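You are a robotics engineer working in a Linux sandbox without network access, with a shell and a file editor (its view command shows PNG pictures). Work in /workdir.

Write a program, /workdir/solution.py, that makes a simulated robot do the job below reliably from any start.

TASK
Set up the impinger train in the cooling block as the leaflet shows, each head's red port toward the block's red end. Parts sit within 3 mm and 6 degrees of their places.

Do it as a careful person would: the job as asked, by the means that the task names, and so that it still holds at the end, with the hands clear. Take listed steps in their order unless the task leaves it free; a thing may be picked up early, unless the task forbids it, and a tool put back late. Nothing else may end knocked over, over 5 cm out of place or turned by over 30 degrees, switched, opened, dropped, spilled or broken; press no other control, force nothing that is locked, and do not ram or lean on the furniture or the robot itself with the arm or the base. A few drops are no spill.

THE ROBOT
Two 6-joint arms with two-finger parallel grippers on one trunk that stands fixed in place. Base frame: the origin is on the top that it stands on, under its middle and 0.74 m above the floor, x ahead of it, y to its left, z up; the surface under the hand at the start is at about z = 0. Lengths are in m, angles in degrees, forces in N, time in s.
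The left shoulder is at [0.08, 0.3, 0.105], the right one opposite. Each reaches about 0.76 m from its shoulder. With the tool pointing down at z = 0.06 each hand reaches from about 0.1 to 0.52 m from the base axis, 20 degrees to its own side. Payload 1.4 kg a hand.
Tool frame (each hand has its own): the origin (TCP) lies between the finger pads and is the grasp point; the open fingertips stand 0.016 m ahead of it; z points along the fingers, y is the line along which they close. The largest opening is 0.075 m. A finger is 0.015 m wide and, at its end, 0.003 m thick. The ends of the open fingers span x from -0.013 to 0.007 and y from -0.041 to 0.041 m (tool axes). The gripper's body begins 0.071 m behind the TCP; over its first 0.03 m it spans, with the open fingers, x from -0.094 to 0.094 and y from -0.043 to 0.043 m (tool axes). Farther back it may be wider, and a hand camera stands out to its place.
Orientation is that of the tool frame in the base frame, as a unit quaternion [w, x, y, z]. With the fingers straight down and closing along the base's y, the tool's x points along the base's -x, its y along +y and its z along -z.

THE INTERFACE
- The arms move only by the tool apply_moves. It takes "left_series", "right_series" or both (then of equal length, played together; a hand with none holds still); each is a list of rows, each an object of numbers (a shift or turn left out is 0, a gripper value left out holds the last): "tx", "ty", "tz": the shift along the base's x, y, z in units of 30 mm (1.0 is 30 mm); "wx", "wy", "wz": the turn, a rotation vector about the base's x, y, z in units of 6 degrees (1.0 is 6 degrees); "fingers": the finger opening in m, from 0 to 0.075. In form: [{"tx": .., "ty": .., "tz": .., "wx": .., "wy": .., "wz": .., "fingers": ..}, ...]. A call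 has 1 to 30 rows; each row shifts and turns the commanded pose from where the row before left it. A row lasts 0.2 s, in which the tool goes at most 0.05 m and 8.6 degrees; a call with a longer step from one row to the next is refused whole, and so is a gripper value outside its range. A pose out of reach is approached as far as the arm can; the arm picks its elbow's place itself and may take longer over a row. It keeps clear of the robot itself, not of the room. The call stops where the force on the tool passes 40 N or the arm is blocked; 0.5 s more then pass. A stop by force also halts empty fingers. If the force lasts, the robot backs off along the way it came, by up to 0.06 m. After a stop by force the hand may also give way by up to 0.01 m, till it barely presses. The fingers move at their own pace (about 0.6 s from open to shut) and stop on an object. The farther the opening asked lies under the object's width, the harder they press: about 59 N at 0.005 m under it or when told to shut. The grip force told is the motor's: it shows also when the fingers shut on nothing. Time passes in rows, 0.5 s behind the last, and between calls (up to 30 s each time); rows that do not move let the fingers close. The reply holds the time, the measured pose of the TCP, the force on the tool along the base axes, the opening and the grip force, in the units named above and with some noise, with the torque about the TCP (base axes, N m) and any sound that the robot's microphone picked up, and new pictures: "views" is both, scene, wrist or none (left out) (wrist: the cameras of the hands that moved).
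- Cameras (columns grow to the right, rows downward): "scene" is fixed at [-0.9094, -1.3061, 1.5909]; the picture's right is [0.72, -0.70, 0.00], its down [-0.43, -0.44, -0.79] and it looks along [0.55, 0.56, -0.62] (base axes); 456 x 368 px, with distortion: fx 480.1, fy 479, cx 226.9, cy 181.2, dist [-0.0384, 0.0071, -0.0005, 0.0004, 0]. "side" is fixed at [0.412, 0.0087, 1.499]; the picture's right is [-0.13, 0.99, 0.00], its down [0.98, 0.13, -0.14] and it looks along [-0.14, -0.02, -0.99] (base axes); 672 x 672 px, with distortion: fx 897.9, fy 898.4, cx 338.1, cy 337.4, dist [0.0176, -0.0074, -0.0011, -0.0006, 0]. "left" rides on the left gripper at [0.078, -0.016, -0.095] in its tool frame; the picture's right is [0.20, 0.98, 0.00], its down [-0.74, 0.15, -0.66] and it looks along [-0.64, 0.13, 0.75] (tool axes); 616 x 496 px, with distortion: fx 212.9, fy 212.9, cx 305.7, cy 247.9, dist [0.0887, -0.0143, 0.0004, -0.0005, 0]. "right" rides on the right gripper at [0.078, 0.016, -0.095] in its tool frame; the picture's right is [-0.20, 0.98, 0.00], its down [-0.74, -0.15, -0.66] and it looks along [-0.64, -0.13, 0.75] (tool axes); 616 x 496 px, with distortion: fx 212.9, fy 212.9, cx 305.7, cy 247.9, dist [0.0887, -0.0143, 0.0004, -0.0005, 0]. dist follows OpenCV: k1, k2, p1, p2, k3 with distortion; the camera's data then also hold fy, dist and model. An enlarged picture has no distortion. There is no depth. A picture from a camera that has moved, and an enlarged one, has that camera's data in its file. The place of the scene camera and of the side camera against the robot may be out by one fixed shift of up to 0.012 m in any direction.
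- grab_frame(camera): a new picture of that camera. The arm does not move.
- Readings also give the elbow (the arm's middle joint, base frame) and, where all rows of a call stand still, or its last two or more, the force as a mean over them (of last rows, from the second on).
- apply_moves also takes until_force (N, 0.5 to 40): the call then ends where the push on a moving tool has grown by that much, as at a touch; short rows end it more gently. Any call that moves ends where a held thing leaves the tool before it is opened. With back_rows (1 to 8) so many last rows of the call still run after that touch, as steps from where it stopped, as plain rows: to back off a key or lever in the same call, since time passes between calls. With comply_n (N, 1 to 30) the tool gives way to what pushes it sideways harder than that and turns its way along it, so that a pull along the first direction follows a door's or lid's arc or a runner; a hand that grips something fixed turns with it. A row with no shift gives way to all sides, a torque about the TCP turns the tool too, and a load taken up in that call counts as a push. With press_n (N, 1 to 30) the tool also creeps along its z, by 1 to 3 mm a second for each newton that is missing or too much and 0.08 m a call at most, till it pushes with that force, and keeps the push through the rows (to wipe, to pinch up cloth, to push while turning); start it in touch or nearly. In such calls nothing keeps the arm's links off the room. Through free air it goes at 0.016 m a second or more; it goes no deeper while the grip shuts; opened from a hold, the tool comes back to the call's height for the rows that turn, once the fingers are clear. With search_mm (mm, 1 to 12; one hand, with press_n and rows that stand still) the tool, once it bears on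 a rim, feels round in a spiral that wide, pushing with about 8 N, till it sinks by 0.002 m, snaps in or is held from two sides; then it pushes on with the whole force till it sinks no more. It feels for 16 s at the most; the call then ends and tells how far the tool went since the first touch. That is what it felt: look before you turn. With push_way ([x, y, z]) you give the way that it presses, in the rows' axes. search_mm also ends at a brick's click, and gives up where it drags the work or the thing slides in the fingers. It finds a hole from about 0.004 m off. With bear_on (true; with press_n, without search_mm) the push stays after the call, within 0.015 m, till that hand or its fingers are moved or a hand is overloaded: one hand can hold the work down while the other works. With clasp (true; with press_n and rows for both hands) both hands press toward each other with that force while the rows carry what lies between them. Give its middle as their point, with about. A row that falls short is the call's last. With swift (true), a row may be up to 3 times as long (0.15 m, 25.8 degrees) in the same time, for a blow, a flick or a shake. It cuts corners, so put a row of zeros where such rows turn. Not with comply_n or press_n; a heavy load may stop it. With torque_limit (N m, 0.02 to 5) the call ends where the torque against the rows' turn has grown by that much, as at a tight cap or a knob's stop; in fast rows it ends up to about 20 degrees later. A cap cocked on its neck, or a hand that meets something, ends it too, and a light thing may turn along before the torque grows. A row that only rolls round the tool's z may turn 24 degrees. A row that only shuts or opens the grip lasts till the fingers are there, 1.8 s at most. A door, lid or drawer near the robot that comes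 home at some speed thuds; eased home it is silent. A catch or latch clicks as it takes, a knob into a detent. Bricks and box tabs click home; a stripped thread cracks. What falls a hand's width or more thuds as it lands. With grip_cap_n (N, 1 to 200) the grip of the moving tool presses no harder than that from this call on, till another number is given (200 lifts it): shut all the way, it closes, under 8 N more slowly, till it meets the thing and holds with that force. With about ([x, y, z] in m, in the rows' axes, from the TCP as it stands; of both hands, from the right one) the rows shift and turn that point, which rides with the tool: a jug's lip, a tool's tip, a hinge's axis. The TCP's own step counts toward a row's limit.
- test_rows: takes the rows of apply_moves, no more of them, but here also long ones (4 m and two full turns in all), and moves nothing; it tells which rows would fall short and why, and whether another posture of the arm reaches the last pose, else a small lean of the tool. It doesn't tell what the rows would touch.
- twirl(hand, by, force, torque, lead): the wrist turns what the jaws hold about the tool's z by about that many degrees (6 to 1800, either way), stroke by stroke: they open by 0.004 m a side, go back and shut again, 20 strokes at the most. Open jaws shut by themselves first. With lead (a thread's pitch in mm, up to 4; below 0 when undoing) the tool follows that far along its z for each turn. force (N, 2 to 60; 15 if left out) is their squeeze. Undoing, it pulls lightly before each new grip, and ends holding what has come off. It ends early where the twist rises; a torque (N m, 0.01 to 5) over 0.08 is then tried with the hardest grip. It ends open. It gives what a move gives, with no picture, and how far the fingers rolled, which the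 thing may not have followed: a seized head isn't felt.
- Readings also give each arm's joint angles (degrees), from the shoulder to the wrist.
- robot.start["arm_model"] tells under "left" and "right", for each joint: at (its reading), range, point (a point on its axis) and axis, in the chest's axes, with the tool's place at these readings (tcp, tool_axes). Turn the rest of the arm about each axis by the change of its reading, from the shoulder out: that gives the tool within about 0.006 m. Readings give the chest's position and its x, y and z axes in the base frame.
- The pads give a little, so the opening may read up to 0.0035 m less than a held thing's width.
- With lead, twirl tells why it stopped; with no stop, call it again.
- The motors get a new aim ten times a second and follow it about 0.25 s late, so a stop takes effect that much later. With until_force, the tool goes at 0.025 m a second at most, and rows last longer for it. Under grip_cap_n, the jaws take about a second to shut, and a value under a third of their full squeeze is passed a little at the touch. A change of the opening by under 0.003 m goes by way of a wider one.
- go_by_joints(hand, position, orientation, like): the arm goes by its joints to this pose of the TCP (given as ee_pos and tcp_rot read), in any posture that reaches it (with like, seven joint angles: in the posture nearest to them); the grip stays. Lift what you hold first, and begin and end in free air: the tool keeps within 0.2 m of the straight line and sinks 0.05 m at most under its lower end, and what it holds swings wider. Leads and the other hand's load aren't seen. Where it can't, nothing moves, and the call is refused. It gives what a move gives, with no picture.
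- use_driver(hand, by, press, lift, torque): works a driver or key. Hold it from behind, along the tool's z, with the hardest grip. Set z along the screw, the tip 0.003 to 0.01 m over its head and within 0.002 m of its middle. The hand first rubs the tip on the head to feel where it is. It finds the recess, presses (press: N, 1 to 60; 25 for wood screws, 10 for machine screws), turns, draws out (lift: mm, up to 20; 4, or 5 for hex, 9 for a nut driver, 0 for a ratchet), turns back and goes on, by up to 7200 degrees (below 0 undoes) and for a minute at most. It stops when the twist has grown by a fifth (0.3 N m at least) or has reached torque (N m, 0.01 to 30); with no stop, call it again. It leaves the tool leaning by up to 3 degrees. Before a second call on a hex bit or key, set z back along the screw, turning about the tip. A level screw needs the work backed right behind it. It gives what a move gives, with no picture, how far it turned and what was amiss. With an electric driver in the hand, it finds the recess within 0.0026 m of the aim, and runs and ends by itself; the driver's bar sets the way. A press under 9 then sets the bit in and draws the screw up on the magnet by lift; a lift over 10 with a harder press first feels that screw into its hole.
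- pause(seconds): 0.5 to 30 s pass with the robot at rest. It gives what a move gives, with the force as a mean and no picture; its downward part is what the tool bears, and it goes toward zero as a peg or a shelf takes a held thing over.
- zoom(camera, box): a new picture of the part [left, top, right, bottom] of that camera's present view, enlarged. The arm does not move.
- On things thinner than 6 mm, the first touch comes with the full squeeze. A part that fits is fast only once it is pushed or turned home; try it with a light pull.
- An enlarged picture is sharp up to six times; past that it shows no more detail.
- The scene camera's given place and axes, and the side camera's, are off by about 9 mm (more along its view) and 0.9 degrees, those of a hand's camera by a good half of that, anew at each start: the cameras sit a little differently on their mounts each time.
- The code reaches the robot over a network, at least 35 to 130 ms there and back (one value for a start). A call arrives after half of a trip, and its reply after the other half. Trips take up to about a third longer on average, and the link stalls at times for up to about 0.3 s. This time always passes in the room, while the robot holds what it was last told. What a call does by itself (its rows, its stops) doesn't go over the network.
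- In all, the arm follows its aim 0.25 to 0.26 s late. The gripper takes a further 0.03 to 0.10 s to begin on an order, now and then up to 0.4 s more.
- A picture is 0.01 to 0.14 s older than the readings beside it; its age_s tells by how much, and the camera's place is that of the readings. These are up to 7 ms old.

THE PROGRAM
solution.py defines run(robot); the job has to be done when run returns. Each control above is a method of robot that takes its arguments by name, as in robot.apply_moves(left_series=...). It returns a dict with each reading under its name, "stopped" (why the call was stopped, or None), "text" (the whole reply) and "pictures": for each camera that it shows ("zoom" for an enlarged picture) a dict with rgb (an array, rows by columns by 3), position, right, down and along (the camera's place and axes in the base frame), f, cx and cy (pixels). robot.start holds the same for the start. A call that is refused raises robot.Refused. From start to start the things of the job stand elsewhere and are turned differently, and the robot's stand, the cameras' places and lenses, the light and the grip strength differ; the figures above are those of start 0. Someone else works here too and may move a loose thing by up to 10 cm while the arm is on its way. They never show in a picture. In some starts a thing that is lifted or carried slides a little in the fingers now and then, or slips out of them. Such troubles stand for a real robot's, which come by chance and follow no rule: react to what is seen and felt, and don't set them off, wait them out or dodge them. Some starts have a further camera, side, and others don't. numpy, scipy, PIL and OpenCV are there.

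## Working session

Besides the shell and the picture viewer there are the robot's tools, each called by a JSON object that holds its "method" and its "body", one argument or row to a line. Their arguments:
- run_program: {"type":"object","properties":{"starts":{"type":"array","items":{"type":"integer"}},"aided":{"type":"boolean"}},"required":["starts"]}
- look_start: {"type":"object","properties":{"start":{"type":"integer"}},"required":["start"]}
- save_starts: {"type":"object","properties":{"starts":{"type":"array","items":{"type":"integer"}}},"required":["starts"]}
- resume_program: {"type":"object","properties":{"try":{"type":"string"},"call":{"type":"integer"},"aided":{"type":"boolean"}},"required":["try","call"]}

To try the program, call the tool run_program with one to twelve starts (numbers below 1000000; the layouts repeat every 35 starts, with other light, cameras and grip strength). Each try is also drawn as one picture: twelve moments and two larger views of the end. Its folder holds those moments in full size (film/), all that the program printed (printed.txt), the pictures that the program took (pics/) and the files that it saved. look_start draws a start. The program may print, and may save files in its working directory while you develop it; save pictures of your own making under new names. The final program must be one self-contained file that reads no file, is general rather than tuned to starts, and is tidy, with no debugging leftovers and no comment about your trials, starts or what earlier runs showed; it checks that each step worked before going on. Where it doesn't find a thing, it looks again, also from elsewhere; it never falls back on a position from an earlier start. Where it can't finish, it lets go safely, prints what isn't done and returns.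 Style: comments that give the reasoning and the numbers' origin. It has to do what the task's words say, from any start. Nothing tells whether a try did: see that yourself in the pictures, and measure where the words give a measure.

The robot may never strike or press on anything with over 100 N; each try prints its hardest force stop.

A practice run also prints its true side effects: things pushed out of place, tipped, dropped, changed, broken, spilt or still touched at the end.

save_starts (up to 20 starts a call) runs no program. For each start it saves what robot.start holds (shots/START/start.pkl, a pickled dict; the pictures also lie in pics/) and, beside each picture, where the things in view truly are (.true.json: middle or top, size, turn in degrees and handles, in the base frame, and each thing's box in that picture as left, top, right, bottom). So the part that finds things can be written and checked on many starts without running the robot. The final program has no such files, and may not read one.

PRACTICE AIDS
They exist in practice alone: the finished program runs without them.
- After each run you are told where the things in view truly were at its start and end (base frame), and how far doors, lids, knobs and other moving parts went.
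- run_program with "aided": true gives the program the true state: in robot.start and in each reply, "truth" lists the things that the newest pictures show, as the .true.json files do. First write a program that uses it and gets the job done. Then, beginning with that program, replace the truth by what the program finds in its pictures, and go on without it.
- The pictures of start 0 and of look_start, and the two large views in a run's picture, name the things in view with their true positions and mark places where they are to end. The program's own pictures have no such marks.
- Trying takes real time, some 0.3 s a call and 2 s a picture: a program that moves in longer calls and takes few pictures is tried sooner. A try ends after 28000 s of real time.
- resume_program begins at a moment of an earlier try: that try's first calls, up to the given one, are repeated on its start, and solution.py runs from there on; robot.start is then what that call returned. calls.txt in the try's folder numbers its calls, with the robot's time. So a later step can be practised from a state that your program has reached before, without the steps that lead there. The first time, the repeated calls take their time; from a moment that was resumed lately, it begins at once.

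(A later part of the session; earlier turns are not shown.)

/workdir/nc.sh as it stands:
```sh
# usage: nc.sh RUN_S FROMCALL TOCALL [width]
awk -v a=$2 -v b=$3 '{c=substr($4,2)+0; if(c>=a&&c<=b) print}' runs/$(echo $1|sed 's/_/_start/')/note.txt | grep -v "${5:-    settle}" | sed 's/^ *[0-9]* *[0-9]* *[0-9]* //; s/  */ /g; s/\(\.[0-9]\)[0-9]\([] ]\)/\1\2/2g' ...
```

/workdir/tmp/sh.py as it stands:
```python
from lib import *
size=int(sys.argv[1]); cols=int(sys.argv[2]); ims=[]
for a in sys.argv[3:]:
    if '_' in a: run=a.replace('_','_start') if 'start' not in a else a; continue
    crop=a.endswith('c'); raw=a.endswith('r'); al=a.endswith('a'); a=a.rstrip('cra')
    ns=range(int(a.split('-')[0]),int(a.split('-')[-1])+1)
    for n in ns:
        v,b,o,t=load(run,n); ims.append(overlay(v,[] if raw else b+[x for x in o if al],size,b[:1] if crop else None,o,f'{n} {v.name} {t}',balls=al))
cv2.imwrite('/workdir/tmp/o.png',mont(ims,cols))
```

{"method": "run_program", "body": {
  "starts": [1,2,5,6,7,8,9,10,12,13,19,31]
}}

```text
start 1: the program ran to its end; ended at 1179 s after 735 calls; force stops 0; side effects: none; picture: runs/023_start1/film.png
truly, at the start (base frame, m): impinger bottle middle [0.232, 0.165, 0.053], turned -162.0 degrees; impinger bottle middle [0.129, -0.181, 0.053], turned -16.0 degrees; impinger bottle middle [0.466, -0.143, 0.053], turned 174.0 degrees; impinger bottle middle [0.157, -0.109, 0.053], turned 64.0 degrees; impinger head middle [0.466, -0.32, 0.012], turned -61.0 degrees; impinger head middle [0.318, -0.093, 0.018], turned 172.0 degrees; impinger head middle [0.119, -0.519, 0.018], turned -79.0 degrees; impinger head middle [0.354, -0.578, 0.018], turned 77.0 degrees; bridge tube middle [0.304, -0.311, 0.024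], turned -131.0 degrees; bridge tube middle [0.429, 0.038, 0.024], turned -172.0 degrees; bridge tube middle [0.325, -0.005, 0.024], turned 116.0 degrees; inlet nozzle middle [0.482, -0.196, 0.008], turned 132.0 degrees; outlet nipple middle [0.496, 0.103, 0.021], turned -7.0 degrees; display board middle [0.367, 0.375, 0.007], turned -90.0 degrees; air pump middle [0.445, 0.425, 0.022], turned 0.0 degrees; battery cell middle [0.283, 0.385, 0.016], turned 90.0 degrees
truly, at the end (base frame, m): impinger bottle middle [0.375, -0.105, 0.059], turned 158.0 degrees; impinger bottle middle [0.375, -0.175, 0.059], turned -50.0 degrees; impinger bottle middle [0.375, -0.245, 0.059], turned 135.0 degrees; impinger bottle middle [0.375, -0.315, 0.059], turned -22.0 degrees; impinger head middle [0.376, -0.175, 0.079], turned -91.0 degrees; impinger head middle [0.376, -0.315, 0.079], turned -91.0 degrees; impinger head middle [0.375, -0.105, 0.079], turned -91.0 degrees; impinger head middle [0.375, -0.245, 0.079], turned -89.0 degrees; bridge tube middle [0.376, -0.281, 0.144], turned -90.0 degrees; bridge tube middle [0.376, -0.141, 0.144], turned -89.0 degrees; bridge tube middle [0.376, -0.21, 0.144], turned 90.0 degrees; inlet nozzle middle [0.376, -0.095, 0.141], turned -14.0 degrees; outlet nipple middle [0.376, -0.326, 0.141], turned -24.0 degrees; head stand middle [0.277, -0.475, 0.048], turned -2.0 degrees; battery cell middle [0.247, 0.385, 0.016], turned -90.0 degrees; battery cell middle [0.283, 0.385, 0.016], turned 90.0 degrees
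The impinger train is set up.

start 2: the program ran to its end; ended at 1093 s after 742 calls; force stops 0; side effects: none; picture: runs/023_start2/film.png
truly, at the start (base frame, m): impinger bottle middle [0.117, 0.01, 0.053], turned -150.0 degrees; impinger bottle middle [0.242, 0.308, 0.053], turned 43.0 degrees; impinger bottle middle [0.46, 0.114, 0.053], turned 81.0 degrees; impinger bottle middle [0.374, 0.213, 0.053], turned -161.0 degrees; impinger head middle [0.368, -0.484, 0.018], turned 69.0 degrees; impinger head middle [0.381, -0.362, 0.018], turned 148.0 degrees; impinger head middle [0.315, -0.345, 0.011], turned -54.0 degrees; impinger head middle [0.173, -0.475, 0.024], turned 177.0 degrees; bridge tube middle [0.128, 0.066, 0.024], turned 156.0 degrees; bridge tube middle [0.434, -0.194, 0.024], turned 53.0 degrees; bridge tube middle [0.313, 0.129, 0.024], turned 118.0 degrees; inlet nozzle middle [0.171, -0.071, 0.021], turned -88.0 degrees; outlet nipple middle [0.334, -0.097, 0.021], turned 98.0 degrees; head stand middle [0.263, -0.413, 0.048], turned -5.0 degrees; display board middle [0.367, 0.475, 0.007], turned -90.0 degrees; battery cell middle [0.283, 0.485, 0.016], turned 90.0 degrees
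truly, at the end (base frame, m): impinger bottle middle [0.375, -0.005, 0.059], turned 167.0 degrees; impinger bottle middle [0.375, -0.075, 0.059], turned -44.0 degrees; impinger bottle middle [0.375, -0.145, 0.059], turned 120.0 degrees; impinger bottle middle [0.375, -0.215, 0.059], turned -135.0 degrees; impinger head middle [0.375, -0.004, 0.079], turned -90.0 degrees; impinger head middle [0.375, -0.075, 0.079], turned -91.0 degrees; impinger head middle [0.376, -0.145, 0.079], turned -90.0 degrees; impinger head middle [0.376, -0.215, 0.079], turned -90.0 degrees; bridge tube middle [0.375, -0.039, 0.144], turned 90.0 degrees; bridge tube middle [0.376, -0.179, 0.144], turned 90.0 degrees; bridge tube middle [0.375, -0.109, 0.144], turned 91.0 degrees; inlet nozzle middle [0.375, 0.006, 0.141], turned -154.0 degrees; outlet nipple middle [0.376, -0.225, 0.141], turned 156.0 degrees; battery cell middle [0.247, 0.485, 0.016], turned -90.0 degrees; head stand middle [0.263, -0.413, 0.048], turned -5.0 degrees; battery cell middle [0.283, 0.485, 0.016], turned 90.0 degrees
The impinger train is set up.

start 5: the program ran to its end; ended at 1093 s after 724 calls; force stops 0; side effects: none; picture: runs/023_start5/film.png
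truly, at the start (base frame, m): impinger bottle middle [0.429, 0.018, 0.053], turned -9.0 degrees; impinger bottle middle [0.31, -0.113, 0.053], turned 84.0 degrees; impinger bottle middle [0.315, 0.051, 0.053], turned 53.0 degrees; impinger bottle middle [0.321, -0.198, 0.053], turned 65.0 degrees; impinger head middle [0.427, -0.213, 0.018], turned 15.0 degrees; impinger head middle [0.506, -0.469, 0.018], turned 7.0 degrees; impinger head middle [0.182, -0.33, 0.016], turned 113.0 degrees; impinger head middle [0.488, -0.333, 0.018], turned -60.0 degrees; bridge tube middle [0.147, 0.07, 0.024], turned 156.0 degrees; bridge tube middle [0.168, -0.247, 0.024], turned -37.0 degrees; bridge tube middle [0.145, -0.471, 0.024], turned -58.0 degrees; inlet nozzle middle [0.311, -0.255, 0.021], turned -65.0 degrees; outlet nipple middle [0.19, -0.15, 0.021], turned -159.0 degrees; display board middle [0.367, 0.375, 0.007], turned -90.0 degrees; air pump middle [0.445, 0.425, 0.022], turned 0.0 degrees; battery cell middle [0.283, 0.385, 0.016], turned 90.0 degrees
truly, at the end (base frame, m): impinger bottle middle [0.375, -0.175, 0.059], turned -33.0 degrees; impinger bottle middle [0.375, -0.105, 0.059], turned 64.0 degrees; impinger bottle middle [0.375, -0.245, 0.059], turned 19.0 degrees; impinger bottle middle [0.375, -0.315, 0.059], turned 24.0 degrees; impinger head middle [0.376, -0.315, 0.079], turned -90.0 degrees; impinger head middle [0.376, -0.245, 0.079], turned -90.0 degrees; impinger head middle [0.375, -0.175, 0.079], turned -91.0 degrees; impinger head middle [0.375, -0.105, 0.079], turned -89.0 degrees; bridge tube middle [0.375, -0.14, 0.144], turned 90.0 degrees; bridge tube middle [0.376, -0.28, 0.144], turned -90.0 degrees; bridge tube middle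 [0.376, -0.209, 0.144], turned 91.0 degrees; inlet nozzle middle [0.375, -0.095, 0.141], turned 58.0 degrees; outlet nipple middle [0.376, -0.325, 0.141], turned 151.0 degrees; battery cell middle [0.247, 0.385, 0.016], turned -90.0 degrees; head stand middle [0.335, -0.48, 0.048], turned 0.0 degrees; battery cell middle [0.283, 0.385, 0.016], turned 90.0 degrees
The impinger train is set up.

start 6: the program ran to its end; ended at 1285 s after 860 calls; force stops 0; side effects: none; picture: runs/023_start6/film.png
truly, at the start (base frame, m): impinger bottle middle [0.418, 0.096, 0.053], turned -130.0 degrees; impinger bottle middle [0.246, 0.112, 0.053], turned -125.0 degrees; impinger bottle middle [0.192, 0.208, 0.053], turned -76.0 degrees; impinger bottle middle [0.362, 0.288, 0.053], turned -108.0 degrees; impinger head middle [0.511, -0.417, 0.018], turned 150.0 degrees; impinger head middle [0.155, -0.201, 0.018], turned 75.0 degrees; impinger head middle [0.285, -0.471, 0.018], turned -132.0 degrees; impinger head middle [0.316, -0.129, 0.018], turned -176.0 degrees; bridge tube middle [0.463, -0.155, 0.024], turned -163.0 degrees; bridge tube middle [0.464, -0.084, 0.024], turned 100.0 degrees; bridge tube middle [0.328, -0.047, 0.024], turned 73.0 degrees; inlet nozzle middle [0.101, -0.128, 0.021], turned -58.0 degrees; outlet nipple middle [0.327, 0.207, 0.021], turned 58.0 degrees; head stand middle [0.335, -0.38, 0.048], turned 0.0 degrees; display board middle [0.367, 0.475, 0.007], turned -90.0 degrees; battery cell middle [0.283, 0.485, 0.016], turned 90.0 degrees
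truly, at the end (base frame, m): impinger bottle middle [0.375, -0.005, 0.059], turned -118.0 degrees; impinger bottle middle [0.375, -0.075, 0.059], turned -167.0 degrees; impinger bottle middle [0.375, -0.145, 0.059], turned -104.0 degrees; impinger bottle middle [0.375, -0.215, 0.059], turned -83.0 degrees; impinger head middle [0.375, -0.005, 0.079], turned -91.0 degrees; impinger head middle [0.376, -0.075, 0.079], turned -90.0 degrees; impinger head middle [0.375, -0.215, 0.079], turned -89.0 degrees; impinger head middle [0.375, -0.145, 0.079], turned -91.0 degrees; bridge tube middle [0.375, -0.04, 0.144], turned -89.0 degrees; bridge tube middle [0.376, -0.111, 0.144], turned -91.0 degrees; bridge tube middle [0.375, -0.18, 0.144], turned -91.0 degrees; inlet nozzle middle [0.375, 0.006, 0.141], turned -106.0 degrees; outlet nipple middle [0.375, -0.225, 0.141], turned 57.0 degrees; battery cell middle [0.283, 0.485, 0.016], turned 90.0 degrees; cell block middle [0.265, 0.485, 0.011], turned -90.0 degrees; head stand middle [0.335, -0.38, 0.048], turned 0.0 degrees
The impinger train is set up.

start 7: the program ran to its end; ended at 1249 s after 781 calls; force stops 0; side effects: none; picture: runs/023_start7/film.png
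truly, at the start (base frame, m): impinger bottle middle [0.37, 0.074, 0.053], turned -155.0 degrees; impinger bottle middle [0.312, -0.182, 0.053], turned 29.0 degrees; impinger bottle middle [0.324, -0.037, 0.053], turned 145.0 degrees; impinger bottle middle [0.153, -0.135, 0.053], turned -118.0 degrees; impinger head middle [0.453, -0.393, 0.013], turned 121.0 degrees; impinger head middle [0.431, -0.248, 0.012], turned -13.0 degrees; impinger head middle [0.154, -0.446, 0.018], turned -27.0 degrees; impinger head middle [0.462, -0.303, 0.018], turned 129.0 degrees; bridge tube middle [0.306, -0.314, 0.024], turned 46.0 degrees; bridge tube middle [0.224, -0.113, 0.024], turned -167.0 degrees; bridge tube middle [0.486, -0.382, 0.006], turned 91.0 degrees; inlet nozzle middle [0.149, -0.616, 0.021], turned -146.0 degrees; outlet nipple middle [0.316, -0.477, 0.021], turned 13.0 degrees; air pump middle [0.445, 0.325, 0.022], turned 0.0 degrees; display board middle [0.367, 0.275, 0.007], turned -90.0 degrees; battery cell middle [0.283, 0.285, 0.016], turned 90.0 degrees
truly, at the end (base frame, m): impinger bottle middle [0.375, -0.275, 0.059], turned 145.0 degrees; impinger bottle middle [0.375, -0.205, 0.059], turned -1.0 degrees; impinger bottle middle [0.375, -0.345, 0.059], turned 74.0 degrees; impinger bottle middle [0.375, -0.415, 0.059], turned 121.0 degrees; impinger head middle [0.375, -0.204, 0.079], turned -90.0 degrees; impinger head middle [0.375, -0.415, 0.079], turned -90.0 degrees; impinger head middle [0.375, -0.345, 0.079], turned -91.0 degrees; impinger head middle [0.375, -0.275, 0.079], turned -90.0 degrees; bridge tube middle [0.376, -0.31, 0.144], turned 90.0 degrees; bridge tube middle [0.375, -0.239, 0.144], turned 90.0 degrees; bridge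 tube middle [0.375, -0.38, 0.144], turned 90.0 degrees; inlet nozzle middle [0.375, -0.194, 0.141], turned -84.0 degrees; outlet nipple middle [0.375, -0.425, 0.141], turned -84.0 degrees; head stand middle [0.335, -0.58, 0.048], turned 0.0 degrees; fittings block middle [0.25, -0.31, 0.01], turned -90.0 degrees; battery cell middle [0.247, 0.285, 0.016], turned -90.0 degrees
The impinger train is set up.

start 8: the program ran to its end; ended at 1049 s after 725 calls; force stops 0; side effects: none; picture: runs/023_start8/film.png
truly, at the start (base frame, m): impinger bottle middle [0.45, 0.253, 0.053], turned -52.0 degrees; impinger bottle middle [0.266, 0.289, 0.053], turned -132.0 degrees; impinger bottle middle [0.315, 0.364, 0.053], turned -41.0 degrees; impinger bottle middle [0.309, 0.03, 0.053], turned 163.0 degrees; impinger head middle [0.459, 0.029, 0.011], turned -65.0 degrees; impinger head middle [0.441, -0.385, 0.018], turned -31.0 degrees; impinger head middle [0.167, -0.222, 0.018], turned -114.0 degrees; impinger head middle [0.283, -0.238, 0.024], turned 19.0 degrees; bridge tube middle [0.499, 0.34, 0.024], turned 47.0 degrees; bridge tube middle [0.488, -0.113, 0.024], turned 97.0 degrees; bridge tube middle [0.095, 0.095, 0.024], turned 69.0 degrees; inlet nozzle middle [0.291, -0.026, 0.021], turned 54.0 degrees; outlet nipple middle [0.356, 0.281, 0.021], turned -128.0 degrees; head stand middle [0.313, -0.297, 0.048], turned 1.0 degrees; display board middle [0.367, 0.575, 0.007], turned -90.0 degrees; battery cell middle [0.283, 0.585, 0.016], turned 90.0 degrees
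truly, at the end (base frame, m): impinger bottle middle [0.375, 0.095, 0.059], turned -102.0 degrees; impinger bottle middle [0.375, 0.025, 0.059], turned -173.0 degrees; impinger bottle middle [0.375, -0.045, 0.059], turned -20.0 degrees; impinger bottle middle [0.375, -0.115, 0.059], turned 90.0 degrees; impinger head middle [0.375, 0.095, 0.079], turned -90.0 degrees; impinger head middle [0.375, 0.025, 0.079], turned -90.0 degrees; impinger head middle [0.375, -0.046, 0.079], turned -90.0 degrees; impinger head middle [0.375, -0.115, 0.079], turned -91.0 degrees; bridge tube middle [0.375, -0.011, 0.144], turned -89.0 degrees; bridge tube middle [0.375, -0.08, 0.144], turned 89.0 degrees; bridge tube middle [0.375, 0.06, 0.144], turned 90.0 degrees; inlet nozzle middle [0.376, 0.106, 0.141], turned 78.0 degrees; outlet nipple middle [0.374, -0.126, 0.141], turned -129.0 degrees; battery cell middle [0.247, 0.585, 0.016], turned -90.0 degrees; battery cell middle [0.283, 0.585, 0.016], turned 90.0 degrees; cell block middle [0.265, 0.585, 0.011], turned -90.0 degrees
The impinger train is set up.

start 9: the program ran to its end; ended at 1209 s after 805 calls; force stops 0; side effects: none; picture: runs/023_start9/film.png
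truly, at the start (base frame, m): impinger bottle middle [0.305, -0.108, 0.053], turned -1.0 degrees; impinger bottle middle [0.316, -0.247, 0.053], turned 59.0 degrees; impinger bottle middle [0.112, 0.038, 0.053], turned 2.0 degrees; impinger bottle middle [0.433, 0.057, 0.053], turned 32.0 degrees; impinger head middle [0.312, -0.595, 0.018], turned 82.0 degrees; impinger head middle [0.384, -0.602, 0.018], turned 4.0 degrees; impinger head middle [0.522, -0.517, 0.018], turned 54.0 degrees; impinger head middle [0.162, -0.37, 0.018], turned -79.0 degrees; bridge tube middle [0.141, -0.121, 0.024], turned 25.0 degrees; bridge tube middle [0.462, -0.209, 0.024], turned -126.0 degrees; bridge tube middle [0.125, -0.476, 0.024], turned -81.0 degrees; inlet nozzle middle [0.307, 0.038, 0.021], turned 67.0 degrees; outlet nipple middle [0.213, 0.027, 0.021], turned -117.0 degrees; display board middle [0.367, 0.375, 0.007], turned -90.0 degrees; air pump middle [0.445, 0.425, 0.022], turned 0.0 degrees; battery cell middle [0.283, 0.385, 0.016], turned 90.0 degrees
truly, at the end (base frame, m): impinger bottle middle [0.375, -0.105, 0.059], turned 1.0 degrees; impinger bottle middle [0.375, -0.175, 0.059], turned 69.0 degrees; impinger bottle middle [0.375, -0.245, 0.059], turned -44.0 degrees; impinger bottle middle [0.375, -0.315, 0.059], turned -16.0 degrees; impinger head middle [0.375, -0.104, 0.079], turned -90.0 degrees; impinger head middle [0.376, -0.245, 0.079], turned -90.0 degrees; impinger head middle [0.375, -0.315, 0.079], turned -90.0 degrees; impinger head middle [0.376, -0.175, 0.079], turned -89.0 degrees; bridge tube middle [0.375, -0.139, 0.144], turned 90.0 degrees; bridge tube middle [0.376, -0.21, 0.144], turned -90.0 degrees; bridge tube middle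 [0.375, -0.28, 0.144], turned -91.0 degrees; inlet nozzle middle [0.375, -0.094, 0.141], turned 154.0 degrees; outlet nipple middle [0.375, -0.326, 0.141], turned 122.0 degrees; head stand middle [0.367, -0.523, 0.048], turned -8.0 degrees; battery cell middle [0.247, 0.385, 0.016], turned -90.0 degrees; cell block middle [0.265, 0.385, 0.011], turned -90.0 degrees
The impinger train is set up.

start 10: the program ran to its end; ended at 1165 s after 734 calls; force stops 0; side effects: none; picture: runs/023_start10/film.png
truly, at the start (base frame, m): impinger bottle middle [0.261, 0.134, 0.053], turned -126.0 degrees; impinger bottle middle [0.099, 0.004, 0.053], turned -13.0 degrees; impinger bottle middle [0.122, 0.139, 0.053], turned 154.0 degrees; impinger bottle middle [0.198, 0.225, 0.053], turned 147.0 degrees; impinger head middle [0.134, -0.19, 0.018], turned 12.0 degrees; impinger head middle [0.438, -0.303, 0.018], turned -67.0 degrees; impinger head middle [0.275, -0.428, 0.018], turned 28.0 degrees; impinger head middle [0.417, -0.461, 0.018], turned -153.0 degrees; bridge tube middle [0.118, -0.125, 0.024], turned -173.0 degrees; bridge tube middle [0.214, 0.01, 0.024], turned -90.0 degrees; bridge tube middle [0.337, 0.156, 0.024], turned 83.0 degrees; inlet nozzle middle [0.179, -0.058, 0.021], turned -3.0 degrees; outlet nipple middle [0.315, -0.099, 0.021], turned 139.0 degrees; head stand middle [0.292, -0.388, 0.048], turned 6.0 degrees; display board middle [0.367, 0.475, 0.007], turned -90.0 degrees; battery cell middle [0.283, 0.485, 0.016], turned 90.0 degrees
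truly, at the end (base frame, m): impinger bottle middle [0.375, -0.005, 0.059], turned -59.0 degrees; impinger bottle middle [0.375, -0.075, 0.059], turned -24.0 degrees; impinger bottle middle [0.375, -0.145, 0.059], turned 123.0 degrees; impinger bottle middle [0.375, -0.215, 0.059], turned 31.0 degrees; impinger head middle [0.376, -0.145, 0.079], turned -90.0 degrees; impinger head middle [0.375, -0.214, 0.079], turned -89.0 degrees; impinger head middle [0.375, -0.006, 0.079], turned -91.0 degrees; impinger head middle [0.375, -0.075, 0.079], turned -89.0 degrees; bridge tube middle [0.375, -0.18, 0.144], turned -91.0 degrees; bridge tube middle [0.376, -0.111, 0.144], turned -90.0 degrees; bridge tube middle [0.375, -0.04, 0.144], turned 90.0 degrees; inlet nozzle middle [0.375, 0.005, 0.141], turned 45.0 degrees; outlet nipple middle [0.376, -0.225, 0.141], turned 163.0 degrees; battery cell middle [0.247, 0.485, 0.016], turned -90.0 degrees; battery cell middle [0.283, 0.485, 0.016], turned 90.0 degrees; cell block middle [0.265, 0.485, 0.011], turned -90.0 degrees
The impinger train is set up.

start 12: the program ran to its end; ended at 1142 s after 750 calls; force stops 0; side effects: none; picture: runs/023_start12/film.png
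truly, at the start (base frame, m): impinger bottle middle [0.144, -0.139, 0.053], turned -86.0 degrees; impinger bottle middle [0.366, 0.265, 0.053], turned -118.0 degrees; impinger bottle middle [0.253, 0.159, 0.053], turned 49.0 degrees; impinger bottle middle [0.311, -0.058, 0.053], turned -165.0 degrees; impinger head middle [0.316, -0.134, 0.031], turned -17.0 degrees; impinger head middle [0.449, -0.338, 0.018], turned 111.0 degrees; impinger head middle [0.475, -0.202, 0.018], turned -24.0 degrees; impinger head middle [0.449, -0.435, 0.018], turned 102.0 degrees; bridge tube middle [0.135, -0.211, 0.024], turned -121.0 degrees; bridge tube middle [0.456, -0.097, 0.024], turned 102.0 degrees; bridge tube middle [0.139, -0.441, 0.024], turned -39.0 degrees; inlet nozzle middle [0.43, 0.067, 0.021], turned 4.0 degrees; outlet nipple middle [0.25, -0.049, 0.029], turned -156.0 degrees; head stand middle [0.362, -0.379, 0.048], turned 4.0 degrees; display board middle [0.367, 0.475, 0.007], turned -90.0 degrees; battery cell middle [0.283, 0.485, 0.016], turned 90.0 degrees
truly, at the end (base frame, m): impinger bottle middle [0.375, -0.005, 0.059], turned -108.0 degrees; impinger bottle middle [0.375, -0.075, 0.059], turned -170.0 degrees; impinger bottle middle [0.375, -0.145, 0.059], turned 30.0 degrees; impinger bottle middle [0.375, -0.215, 0.059], turned 144.0 degrees; impinger head middle [0.376, -0.145, 0.079], turned -91.0 degrees; impinger head middle [0.376, -0.215, 0.079], turned -89.0 degrees; impinger head middle [0.375, -0.005, 0.079], turned -89.0 degrees; impinger head middle [0.375, -0.074, 0.079], turned -90.0 degrees; bridge tube middle [0.376, -0.11, 0.144], turned -89.0 degrees; bridge tube middle [0.375, -0.039, 0.144], turned 89.0 degrees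; bridge tube middle [0.376, -0.18, 0.144], turned -90.0 degrees; inlet nozzle middle [0.376, 0.006, 0.141], turned 95.0 degrees; outlet nipple middle [0.376, -0.225, 0.141], turned -90.0 degrees; battery cell middle [0.247, 0.485, 0.016], turned -90.0 degrees; battery cell middle [0.283, 0.485, 0.016], turned 90.0 degrees; cell block middle [0.265, 0.485, 0.011], turned -90.0 degrees
The impinger train is set up.

start 13: the program ran to its end; ended at 1188 s after 747 calls; force stops 0; side effects: none; picture: runs/023_start13/film.png
truly, at the start (base frame, m): impinger bottle middle [0.237, 0.052, 0.053], turned 22.0 degrees; impinger bottle middle [0.4, 0.007, 0.053], turned -20.0 degrees; impinger bottle middle [0.326, -0.07, 0.053], turned -154.0 degrees; impinger bottle middle [0.44, 0.166, 0.053], turned -150.0 degrees; impinger head middle [0.506, -0.438, 0.018], turned 2.0 degrees; impinger head middle [0.452, -0.206, 0.024], turned 148.0 degrees; impinger head middle [0.459, -0.615, 0.018], turned -118.0 degrees; impinger head middle [0.458, -0.299, 0.031], turned -90.0 degrees; bridge tube middle [0.292, -0.388, 0.024], turned -104.0 degrees; bridge tube middle [0.154, -0.032, 0.024], turned -106.0 degrees; bridge tube middle [0.272, 0.008, 0.024], turned 1.0 degrees; inlet nozzle middle [0.153, -0.281, 0.021], turned 155.0 degrees; outlet nipple middle [0.332, -0.214, 0.021], turned -122.0 degrees; display board middle [0.367, 0.375, 0.007], turned -90.0 degrees; air pump middle [0.445, 0.425, 0.022], turned 0.0 degrees; battery cell middle [0.283, 0.385, 0.016], turned 90.0 degrees
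truly, at the end (base frame, m): impinger bottle middle [0.375, -0.175, 0.059], turned -15.0 degrees; impinger bottle middle [0.375, -0.105, 0.059], turned -50.0 degrees; impinger bottle middle [0.375, -0.245, 0.059], turned -178.0 degrees; impinger bottle middle [0.375, -0.315, 0.059], turned 118.0 degrees; impinger head middle [0.375, -0.104, 0.079], turned -91.0 degrees; impinger head middle [0.375, -0.316, 0.079], turned -89.0 degrees; impinger head middle [0.376, -0.245, 0.079], turned -89.0 degrees; impinger head middle [0.374, -0.175, 0.079], turned -88.0 degrees; bridge tube middle [0.375, -0.21, 0.144], turned -89.0 degrees; bridge tube middle [0.375, -0.28, 0.144], turned 89.0 degrees; bridge tube middle [0.374, -0.139, 0.144], turned 89.0 degrees; inlet nozzle middle [0.375, -0.094, 0.141], turned -166.0 degrees; outlet nipple middle [0.376, -0.326, 0.141], turned -70.0 degrees; head stand middle [0.338, -0.516, 0.048], turned -11.0 degrees; cell block middle [0.265, 0.385, 0.011], turned -90.0 degrees; battery cell middle [0.283, 0.385, 0.016], turned 90.0 degrees
The impinger train is set up.

start 19: the program ran to its end; ended at 1228 s after 795 calls; force stops 0; side effects: none; picture: runs/023_start19/film.png
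truly, at the start (base frame, m): impinger bottle middle [0.318, 0.081, 0.053], turned 102.0 degrees; impinger bottle middle [0.393, 0.208, 0.053], turned 126.0 degrees; impinger bottle middle [0.22, 0.094, 0.053], turned 110.0 degrees; impinger bottle middle [0.455, -0.179, 0.053], turned -170.0 degrees; impinger head middle [0.334, -0.481, 0.018], turned 11.0 degrees; impinger head middle [0.54, -0.505, 0.024], turned -112.0 degrees; impinger head middle [0.563, -0.398, 0.018], turned -123.0 degrees; impinger head middle [0.411, -0.131, 0.058], turned 177.0 degrees; bridge tube middle [0.299, -0.051, 0.024], turned -105.0 degrees; bridge tube middle [0.167, -0.229, 0.024], turned -84.0 degrees; bridge tube middle [0.46, -0.057, 0.024], turned 95.0 degrees; inlet nozzle middle [0.287, -0.371, 0.021], turned 34.0 degrees; outlet nipple middle [0.417, 0.025, 0.021], turned 123.0 degrees; display board middle [0.367, 0.425, 0.007], turned -90.0 degrees; head stand middle [0.431, -0.454, 0.048], turned -7.0 degrees; battery cell middle [0.283, 0.435, 0.016], turned 90.0 degrees
truly, at the end (base frame, m): impinger bottle middle [0.375, -0.055, 0.059], turned 44.0 degrees; impinger bottle middle [0.375, -0.125, 0.059], turned 124.0 degrees; impinger bottle middle [0.375, -0.195, 0.059], turned -18.0 degrees; impinger bottle middle [0.375, -0.265, 0.059], turned 159.0 degrees; impinger head middle [0.376, -0.265, 0.079], turned -90.0 degrees; impinger head middle [0.375, -0.194, 0.079], turned -90.0 degrees; impinger head middle [0.375, -0.125, 0.079], turned -91.0 degrees; impinger head middle [0.376, -0.054, 0.079], turned -90.0 degrees; bridge tube middle [0.375, -0.09, 0.144], turned -91.0 degrees; bridge tube middle [0.375, -0.23, 0.144], turned -89.0 degrees;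 bridge tube middle [0.375, -0.159, 0.144], turned 90.0 degrees; inlet nozzle middle [0.376, -0.044, 0.141], turned 80.0 degrees; outlet nipple middle [0.376, -0.276, 0.141], turned -159.0 degrees; battery cell middle [0.247, 0.435, 0.016], turned -90.0 degrees; battery cell middle [0.283, 0.435, 0.016], turned 90.0 degrees; cell block middle [0.265, 0.435, 0.011], turned -90.0 degrees
The impinger train is set up.

start 31: the program ran to its end; ended at 1129 s after 709 calls; force stops 0; side effects: none; picture: runs/023_start31/film.png
truly, at the start (base frame, m): impinger bottle middle [0.232, 0.187, 0.053], turned 1.0 degrees; impinger bottle middle [0.148, 0.207, 0.053], turned -113.0 degrees; impinger bottle middle [0.195, 0.295, 0.053], turned 32.0 degrees; impinger bottle middle [0.396, -0.078, 0.053], turned -107.0 degrees; impinger head middle [0.315, -0.435, 0.018], turned -2.0 degrees; impinger head middle [0.462, -0.413, 0.018], turned -39.0 degrees; impinger head middle [0.419, -0.192, 0.018], turned -9.0 degrees; impinger head middle [0.417, -0.018, 0.054], turned 146.0 degrees; bridge tube middle [0.093, -0.118, 0.024], turned -109.0 degrees; bridge tube middle [0.258, -0.03, 0.006], turned -44.0 degrees; bridge tube middle [0.096, 0.059, 0.024], turned 154.0 degrees; inlet nozzle middle [0.371, 0.041, 0.021], turned 142.0 degrees; outlet nipple middle [0.26, 0.09, 0.021], turned -40.0 degrees; head stand middle [0.318, -0.362, 0.048], turned 14.0 degrees; leaflet middle [0.56, -0.084, 0.133], turned -90.0 degrees; display board middle [0.317, 0.525, 0.007], turned -90.0 degrees
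truly, at the end (base frame, m): impinger bottle middle [0.325, 0.045, 0.059], turned -4.0 degrees; impinger bottle middle [0.325, -0.025, 0.059], turned -154.0 degrees; impinger bottle middle [0.325, -0.095, 0.059], turned 21.0 degrees; impinger bottle middle [0.325, -0.165, 0.059], turned -136.0 degrees; impinger head middle [0.325, -0.025, 0.079], turned -91.0 degrees; impinger head middle [0.325, 0.045, 0.079], turned -90.0 degrees; impinger head middle [0.325, -0.095, 0.079], turned -90.0 degrees; impinger head middle [0.325, -0.164, 0.079], turned -91.0 degrees; bridge tube middle [0.325, -0.06, 0.144], turned -90.0 degrees; bridge tube middle [0.325, -0.129, 0.144], turned 91.0 degrees; bridge tube middle [0.325, 0.011, 0.144], turned 91.0 degrees; inlet nozzle middle [0.325, 0.055, 0.141], turned -165.0 degrees; outlet nipple middle [0.325, -0.175, 0.141], turned -40.0 degrees; battery cell middle [0.197, 0.535, 0.016], turned -90.0 degrees; battery cell middle [0.233, 0.535, 0.016], turned 90.0 degrees; cell block middle [0.215, 0.535, 0.011], turned -90.0 degrees
The impinger train is set up.
```

```bash
cd /workdir; for d in runs/023_*; do echo "== $d $(tail -1 $d/note.txt)"; grep "TROUBLE\|LOST\|CRASH" $d/note.txt | cut -c14-150 | head -12; done; cp -r src tmp/src_bak5
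```

```text
== runs/023_start1 1179 1917 108 c735 END
== runs/023_start10 1165 1935 111 c734 END
== runs/023_start12 1142 1983 120 c750 END
 c693 TROUBLE there is no way to take a nipple
== runs/023_start13 1188 1963 112 c747 END
== runs/023_start19 1228 2044 136 c795 END
 c375 TROUBLE the left arm was stopped: stopped in row 17 (left hand): the held thing left the tool; the commanded pose is now the measur
 c376 LOST head [242.79 -39.11 133.8 ]
== runs/023_start2 1093 1886 111 c742 END
== runs/023_start31 1129 1899 110 c709 END
 c306 TROUBLE the head lies otherwise than it seemed
== runs/023_start5 1093 1918 164 c724 END
 c366 TROUBLE the head lies otherwise than it seemed
 c441 TROUBLE the head was not where it had been
 c444 TROUBLE the head lies otherwise than it seemed
 c449 TROUBLE the head was not where it had been
 c452 TROUBLE the head lies otherwise than it seemed
 c457 TROUBLE the head was not where it had been
 c460 TROUBLE the head lies otherwise than it seemed
 c465 TROUBLE the head was not where it had been
== runs/023_start6 1285 2108 128 c860 END
 c654 TROUBLE the bridge has slid in the fingers
 c655 TROUBLE the right arm was stopped: stopped in row 1 (right hand): the held thing left the tool; the commanded pose is now the measu
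 c656 LOST bridge [373.66 -97.69 169.13]
 c704 TROUBLE the fingers did not close on the bridge as they should
 c707 TROUBLE the bridge lies otherwise than it seemed
== runs/023_start7 1249 2076 133 c781 END
== runs/023_start8 1049 1857 101 c725 END
== runs/023_start9 1208 1974 121 c805 END
```

View /workdir/runs/023_start19/film.png

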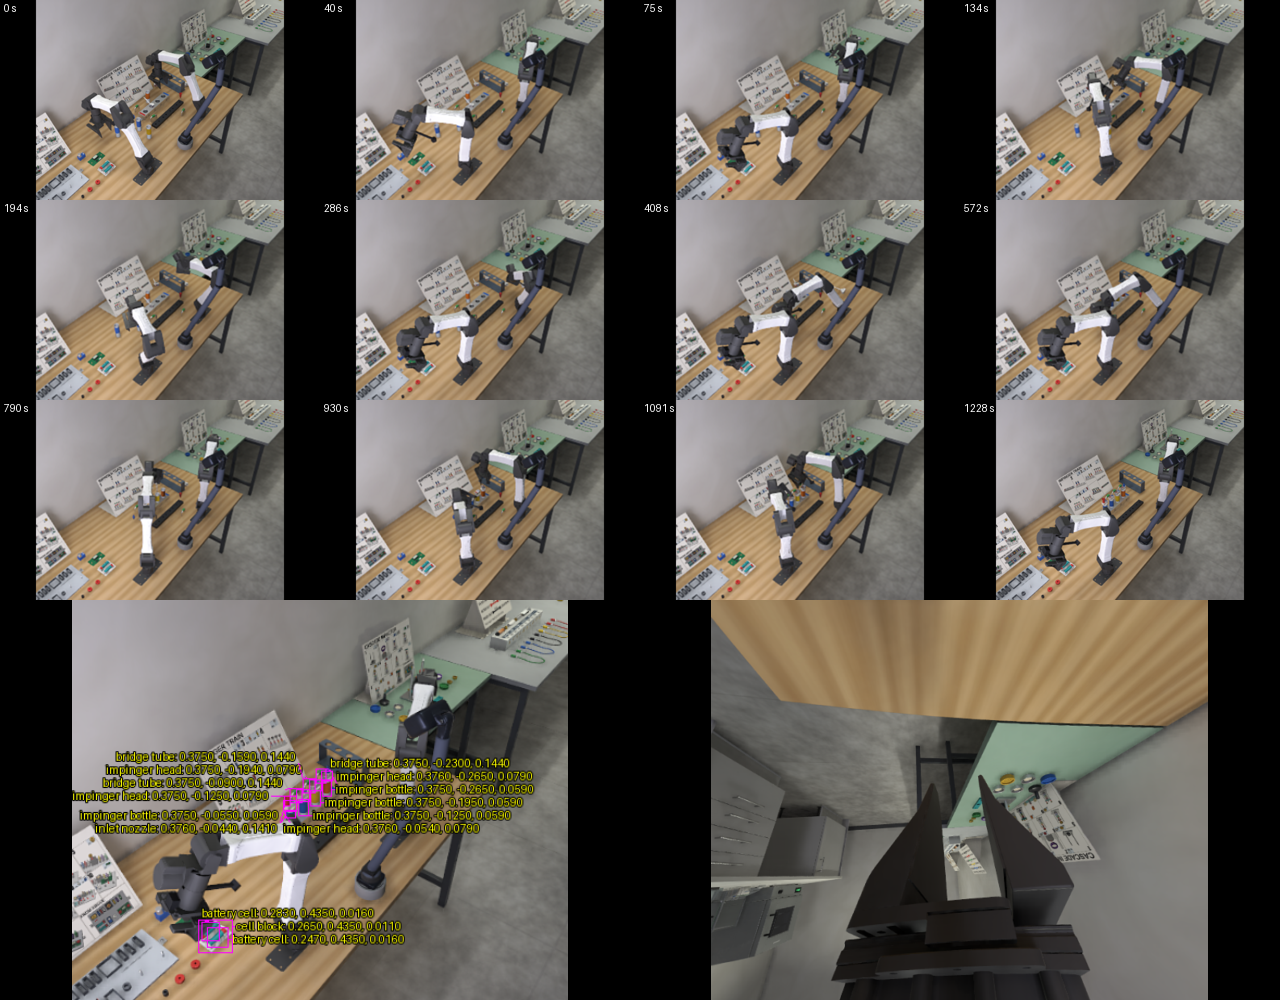

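```bash
cd /workdir; sh nc.sh 023_5 430 480 170; echo; sh nc.sh 023_6 630 712 170 | grep -v examine; echo; sh nc.sh 023_12 688 712 170; echo; sh nc.sh 023_19 355 377 170
```

```text
c436 refit 1 0.92 [ 0.0 0.0 -0.0 0.0 0.0 -0. ] False
c436 measure [0.92 1.0] [1.0 0.9 1.0] off [ 0.4 0.2 -0.0] tilt 0.0 arm [ 1.0 -0.1 0.5] yaw [-0.1] right#187 left#188 scene#189
c436 TAKE head [ 428.5 -212.2 18.52] right cost 11.1 w 32 [ 9. 39. 72. 69. -0. 6.] [ 15. -25.9 18. 106.6]
c439 again 0.26 [ 3.2 111.2 27.7 80.4 51.5 -37. ] ['#190', '#191']
c441 inspect right 0.76 ['#192']
c441 TROUBLE the head was not where it had been
c441 TAKE head [ 430.9 -215.66 18.1] right cost 6.2 w 42 [-11. 46. 74. 74. 27. -61.] [ 0. 0. 60. 122.4]
c444 again 1.01 [-2.6 1.6 0.9 -0.4 0.0 -0.2 ] ['#193', '#194']
c444 TROUBLE the head lies otherwise than it seemed
c444 TAKE head [ 428.41 -213.9 18.7] right cost 11.4 w 32 [ 8. 39. 72. 69. -0. 6.] [ 15. -25.9 18. 108.0]
c447 again 0.33 [ 38.9 136.7 -11.3 -65.0 68.5 136.1 ] ['#195', '#196']
c449 inspect right 0.91 ['#197']
c449 TROUBLE the head was not where it had been
c449 TAKE head [ 431.2 -213.86 18.5] right cost 6.4 w 42 [-10. 46. 73. 74. 27. -62.] [ 0. 0. 60. 124.7]
c452 again 1.00 [-2.6 -0.2 -0.3 -0.0 -0.2 -0.2] ['#198', '#199']
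c452 TROUBLE the head lies otherwise than it seemed
c452 TAKE head [ 428.79 -214.0 18.1] right cost 12.8 w 32 [ 8. 40. 71. 69. -0. 6.] [ 15. -25.9 18. 104.6]
c455 again 0.34 [ -1.9 93.9 35.0 82.4 69.1 -21.8] ['#200', '#201']
c457 inspect right 1.03 ['#202']
c457 TROUBLE the head was not where it had been
c457 TAKE head [ 430.53 -214.0 18.8] right cost 7.1 w 42 [-10. 46. 73. 74. 27. -61.] [ 45. 77.9 60. 142.6]
c460 again 1.00 [-2.8 1.6 0.1 -0.4 -0.0 -0.3] ['#203', '#204']
c460 TROUBLE the head lies otherwise than it seemed
c460 TAKE head [ 427.99 -212.3 18.5] right cost 12.4 w 32 [ 8. 39. 72. 69. -0. 6.] [ 15. -25.9 18. 106.9]
c463 again 0.28 [-4.7 97.0 35.1 82.8 98.2 13.5] ['#205', '#206']
c465 inspect right 1.03 ['#207']
c465 TROUBLE the head was not where it had been
c465 TAKE head [ 429.58 -214.6 19.0] right cost 8.8 w 42 [-11. 46. 74. 74. 27. -62.] [ 0. 0. 60. 117.0]
c468 again 1.00 [-0.9 1.9 -0.3 -0.2 -0.4 0.3] ['#208', '#209']
c472 width 41.60 [ 0.1 -0.4 0.2 0. -0.0 -0.1]
c474 refit 1 1.10 [ 0.7 0.3 -0.0 0.5 0.3 -0.1] #210
c474 INSERT 8 head cost 3.02 facing -135 [-25. -9. 125. 33. 55. 54.]
c476 refit 1 1.02 [-0.0 0.2 -0.0 0.3 0.1 0.2] #211

c632 in [-0.6 -0.28 -0.7 0.0 0.1 0.0] [-1.8, 2.1, -1.9]
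c633 home [-0.11 0.5 -0.4 -0.3 -0.2 0.0] [1.3, -1.4, 2.8] 
c638 refit 1 1.17 [-0.1 -0.1 0.5 0.4 -0.2 0.2 ] False
c638 measure [1.16 0.9 1.0] [0.9 1.0 0.9] off [ 0.0 -0.1 -0.0] tilt 0.6 arm [-0.9 -1.8 1.0] yaw [-1.0 -0.4] left#239 right#240 scene#241
c638 TAKE bridge [467.61 -87.3 23.2] right cost 1.0 w 13 [22. 42. 66. 65. 29. 77.] [ 0. 0. 60. 209.4]
c642 again 1.21 [-2.3 0.6 -0.3 0.0 -0. 0.0] ['#242', '#243']
c650 width 12.00 [-0.3 0.0 -2.0 -0.4 -0.0 0.1 ]
c652 refit 1 1.26 [-1.7 0.4 1.0 0.6 -0.1 -0.3 ] #244
c652 INSERT 10 bridge cost 0.72 facing 0 [24. 16. 78. 73. 27. 63.]
c654 refit 16 0.72 [-28.1 5.2 13.3 -0.9 -52.0 1.6] #245
c654 TROUBLE the bridge has slid in the fingers
c655 TROUBLE the right arm was stopped: stopped in row 1 (right hand): the held thing left the tool; the commanded pose is now the measured one
c656 LOST bridge [373.66 -97.6 169.1]
c662 inspect right 1.16 ['#247', '#248']
c662 TAKE bridge [487.68 -91.4 5.8] right cost 4.8 w 13 [ 21. 57. 45. 83. -1. -83.] [ 0. 0. 60. 209.4]
c665 again 1.13 [-0.2 -0.0 -0.9 -0.1 -0.3 -0.1] ['#249', '#250']
c672 width 12.90 [ 1.0 0.6 0.0 0.1 -0.2 -0.2]
c674 refit 1 0.95 [-1.5 0.5 0.8 -0.1 -0.2 0.9] #251
c674 INSERT 10 bridge cost 0.88 facing 0 [ 58. 9. 150. -69. -58. 91.]
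c677 refit 1 1.19 [ 1.1 1. -1.2 -0.1 0.7 -0.3] #252
c679 refit 1 1.23 [ 0.1 -0.0 0.0 0.3 0.2 0.1] False
c679 measure [1.23 1.0 1.1] [0.9 0.9] off [-0.0 -2.6 32.3] tilt 0.3 arm [ 0.3 -1.3 0.0] yaw [-0.3 -0.1] right#253 side#254
c685 refit 1 1.20 [-0.0 0.2 0.1 -0.6 -0.0 -0.1] False
c685 measure [1.2 1.03 1.0] [1.0 1.0 1.0] off [-1.4 0.2 16.4 ] tilt 0.7 arm [-0.2 -0.5 0.3] yaw [-0.3 -0.1] right#255 left#256 side#257
c685 aim 1.66 0.75
c688 in [ 0.04 -0.6 0.4 0.2 -0.3 -0.0] [-1.2, -1.6, 1.2]
c689 home [ 0.47 -0.1 -0.7 0.3 -0.3 -0.1] [-1.2, 0.0, 3.0] 
c694 refit 1 1.11 [-0.1 0.0 0.4 0.0 0.0 0.3 ] False
c694 measure [1.12 1.0 1.0] [1.0 1.0 1.0] off [ 0.4 0.1 -0.0] tilt 0.5 arm [ 0.3 -1.7 0.3] yaw [-0.2 -0.3] right#258 left#259 side#260
c694 TAKE bridge [330.33 -49.3 23.2] right cost 5.1 w 57 [ 53. 4. 131. 10. -33. -53.] [-45. 77.9 60. 209.4]
c696 again 1.10 [-0.3 3.1 0.7 0.1 -0.1 -0.5] ['#261']
c702 width 0.00 [ 0.6 -0.5 -1.8 -0.1 -0.0 0.1]
c704 TROUBLE the fingers did not close on the bridge as they should
c704 TAKE bridge [329.96 -46.2 24.0] right cost 6.0 w 13 [ 43. 0. 129. 11. 4. 21.] [-45. 77.9 60. 209.4]
c707 again 1.01 [-24.7 -22.7 2.8 -74.6 -51.1 -60.8 ] ['#262', '#263']
c707 TROUBLE the bridge lies otherwise than it seemed
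c707 TAKE bridge [306.65 -45.8 5.6] left cost 6.8 w 13 [-62. 27. 97. 44. 28. 54.] [ 0. 0. 60. 209.4]
c711 again 1.04 [-3.4 -0.8 0.5 -0.0 0.4 0.0] ['#264', '#265']

c691 refit 1 1.03 [ 0.3 -1.3 1.5 0.3 -0.3 0.1] False
c691 measure [1.04 0.8] [0.9 0.9 0.8] off [0.3 0.1 0.4] tilt 0.4 arm [-2.4 -0.6 -0.3] yaw [1.3] right#256 left#257 scene#258
c693 inspect right 0.91 ['#259']
c693 TROUBLE there is no way to take a nipple
c693 TAKE nipple [255.19 -51.4 41.2] right cost 1.3 w 8 [ 59. 2. 117. 52. -26. -74.] [ 0. 0. 60. 209.4]
c696 again 1.02 [ -0.0 1.6 -11.6 -3.6 -1.7 -0.2] ['#260', '#261']
c702 width 6.10 [-1.1 0.5 0.3 0.0 0.0 0.2]
c704 refit 1 1.20 [-1.8 0.1 -1.2 -0.0 8.8 0.0] #262
c704 INSERT 13 nipple cost 0.24 facing -30 [ 2. -13. 112. 50. 25. 36.]
c706 refit 1 1.22 [-0.2 0.9 0.4 -0.0 0.6 0.0] #263
c708 refit 1 1.12 [-0.0 -0.2 -0.0 0.1 -0.9 -0.0] False
c708 measure [1.11 0.9] [1.0 0.9] off [-2.5 -1.9 33.3] tilt 0.9 arm [-0.7 -0.4 1.0] yaw [0.7] right#264 scene#265

c362 inspect left 1.00 ['#189']
c362 TAKE head [279.45 69.8 17.3] left cost 3.4 w 42 [ -82. 7. 133. 45. 31. -102.] [ 0. 0. 60. 142.6]
c367 again 1.02 [ 2.5 -2.9 3.4 0.0 -0.0 -0.1] ['#190', '#191']
c372 width 41.60 [ 1.1 0. -0.3 0.2 0.0 -0.1]
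c374 refit 1 1.06 [ 0.7 0.3 -0.2 0.2 -0.4 -0.0] #192
c374 INSERT 6 head cost 2.49 facing 75 [-42. 31. 79. 32. -50. -45.]
c375 TROUBLE the left arm was stopped: stopped in row 17 (left hand): the held thing left the tool; the commanded pose is now the measured one
c376 LOST head [242.79 -39.1 133.8 ]
```

```bash
cd /workdir/tmp; python3 sh.py 480 4 023_5 190a 191a 193a 197a 023_6 244a 245a 261a 262a 023_12 259a 260a 023_19 190a 192a; grep -n "nipple" ../runs/023_start12/note.txt | head -5;  grep -n "inspect" ../runs/023_start12/note.txt | head -16 | cut -c1-100
```

```text
42:  67  101   8 c42 examine nipple side [255.94 -48.86  20.  ] 0.95 #26
526:1077 1889 113 c693 TROUBLE there is no way to take a nipple
527:1077 1889 113 c693 TAKE nipple [255.19 -51.46  41.28] right cost 1.37 w 8 [ 59.   2. 117.  52. -26. -74.] [  0.     0.    60.   209.44]
536:1090 1901 114 c704 INSERT 13 nipple cost 0.24 facing -30 [  2. -13. 112.  50.  25.  36.]
53: 100  194  26 c55   inspect right 0.98 ['#36', '#37']
54: 102  198  27 c57   inspect right 1.03 ['#38', '#39']
55: 106  205  29 c59   inspect right 0.94 ['#40', '#41']
57: 113  213  29 c63   inspect right 1.08 ['#43', '#44']
58: 115  216  30 c65   inspect right 0.82 ['#45', '#46']
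59: 120  223  30 c67   inspect left 1.03 ['#47', '#48']
63: 128  243  34 c73   inspect right 0.79 ['#52', '#53']
64: 133  250  34 c75   inspect right 0.99 ['#54', '#55']
65: 136  256  35 c77   inspect right 1.06 ['#56', '#57']
67: 141  269  37 c81   inspect left 1.06 ['#59', '#60']
69: 146  279  38 c85   inspect right 1.10 ['#62', '#63']
74: 151  293  41 c93   inspect left 1.05 ['#66', '#67']
76: 188  350  46 c114   inspect right 0.91 ['#69', '#70']
206: 441  733  65 c276   inspect left 0.83 ['#125']
264: 559  931  73 c352   inspect left 0.97 ['#150']
322: 685 1179  86 c428   inspect left 0.99 ['#172']
```

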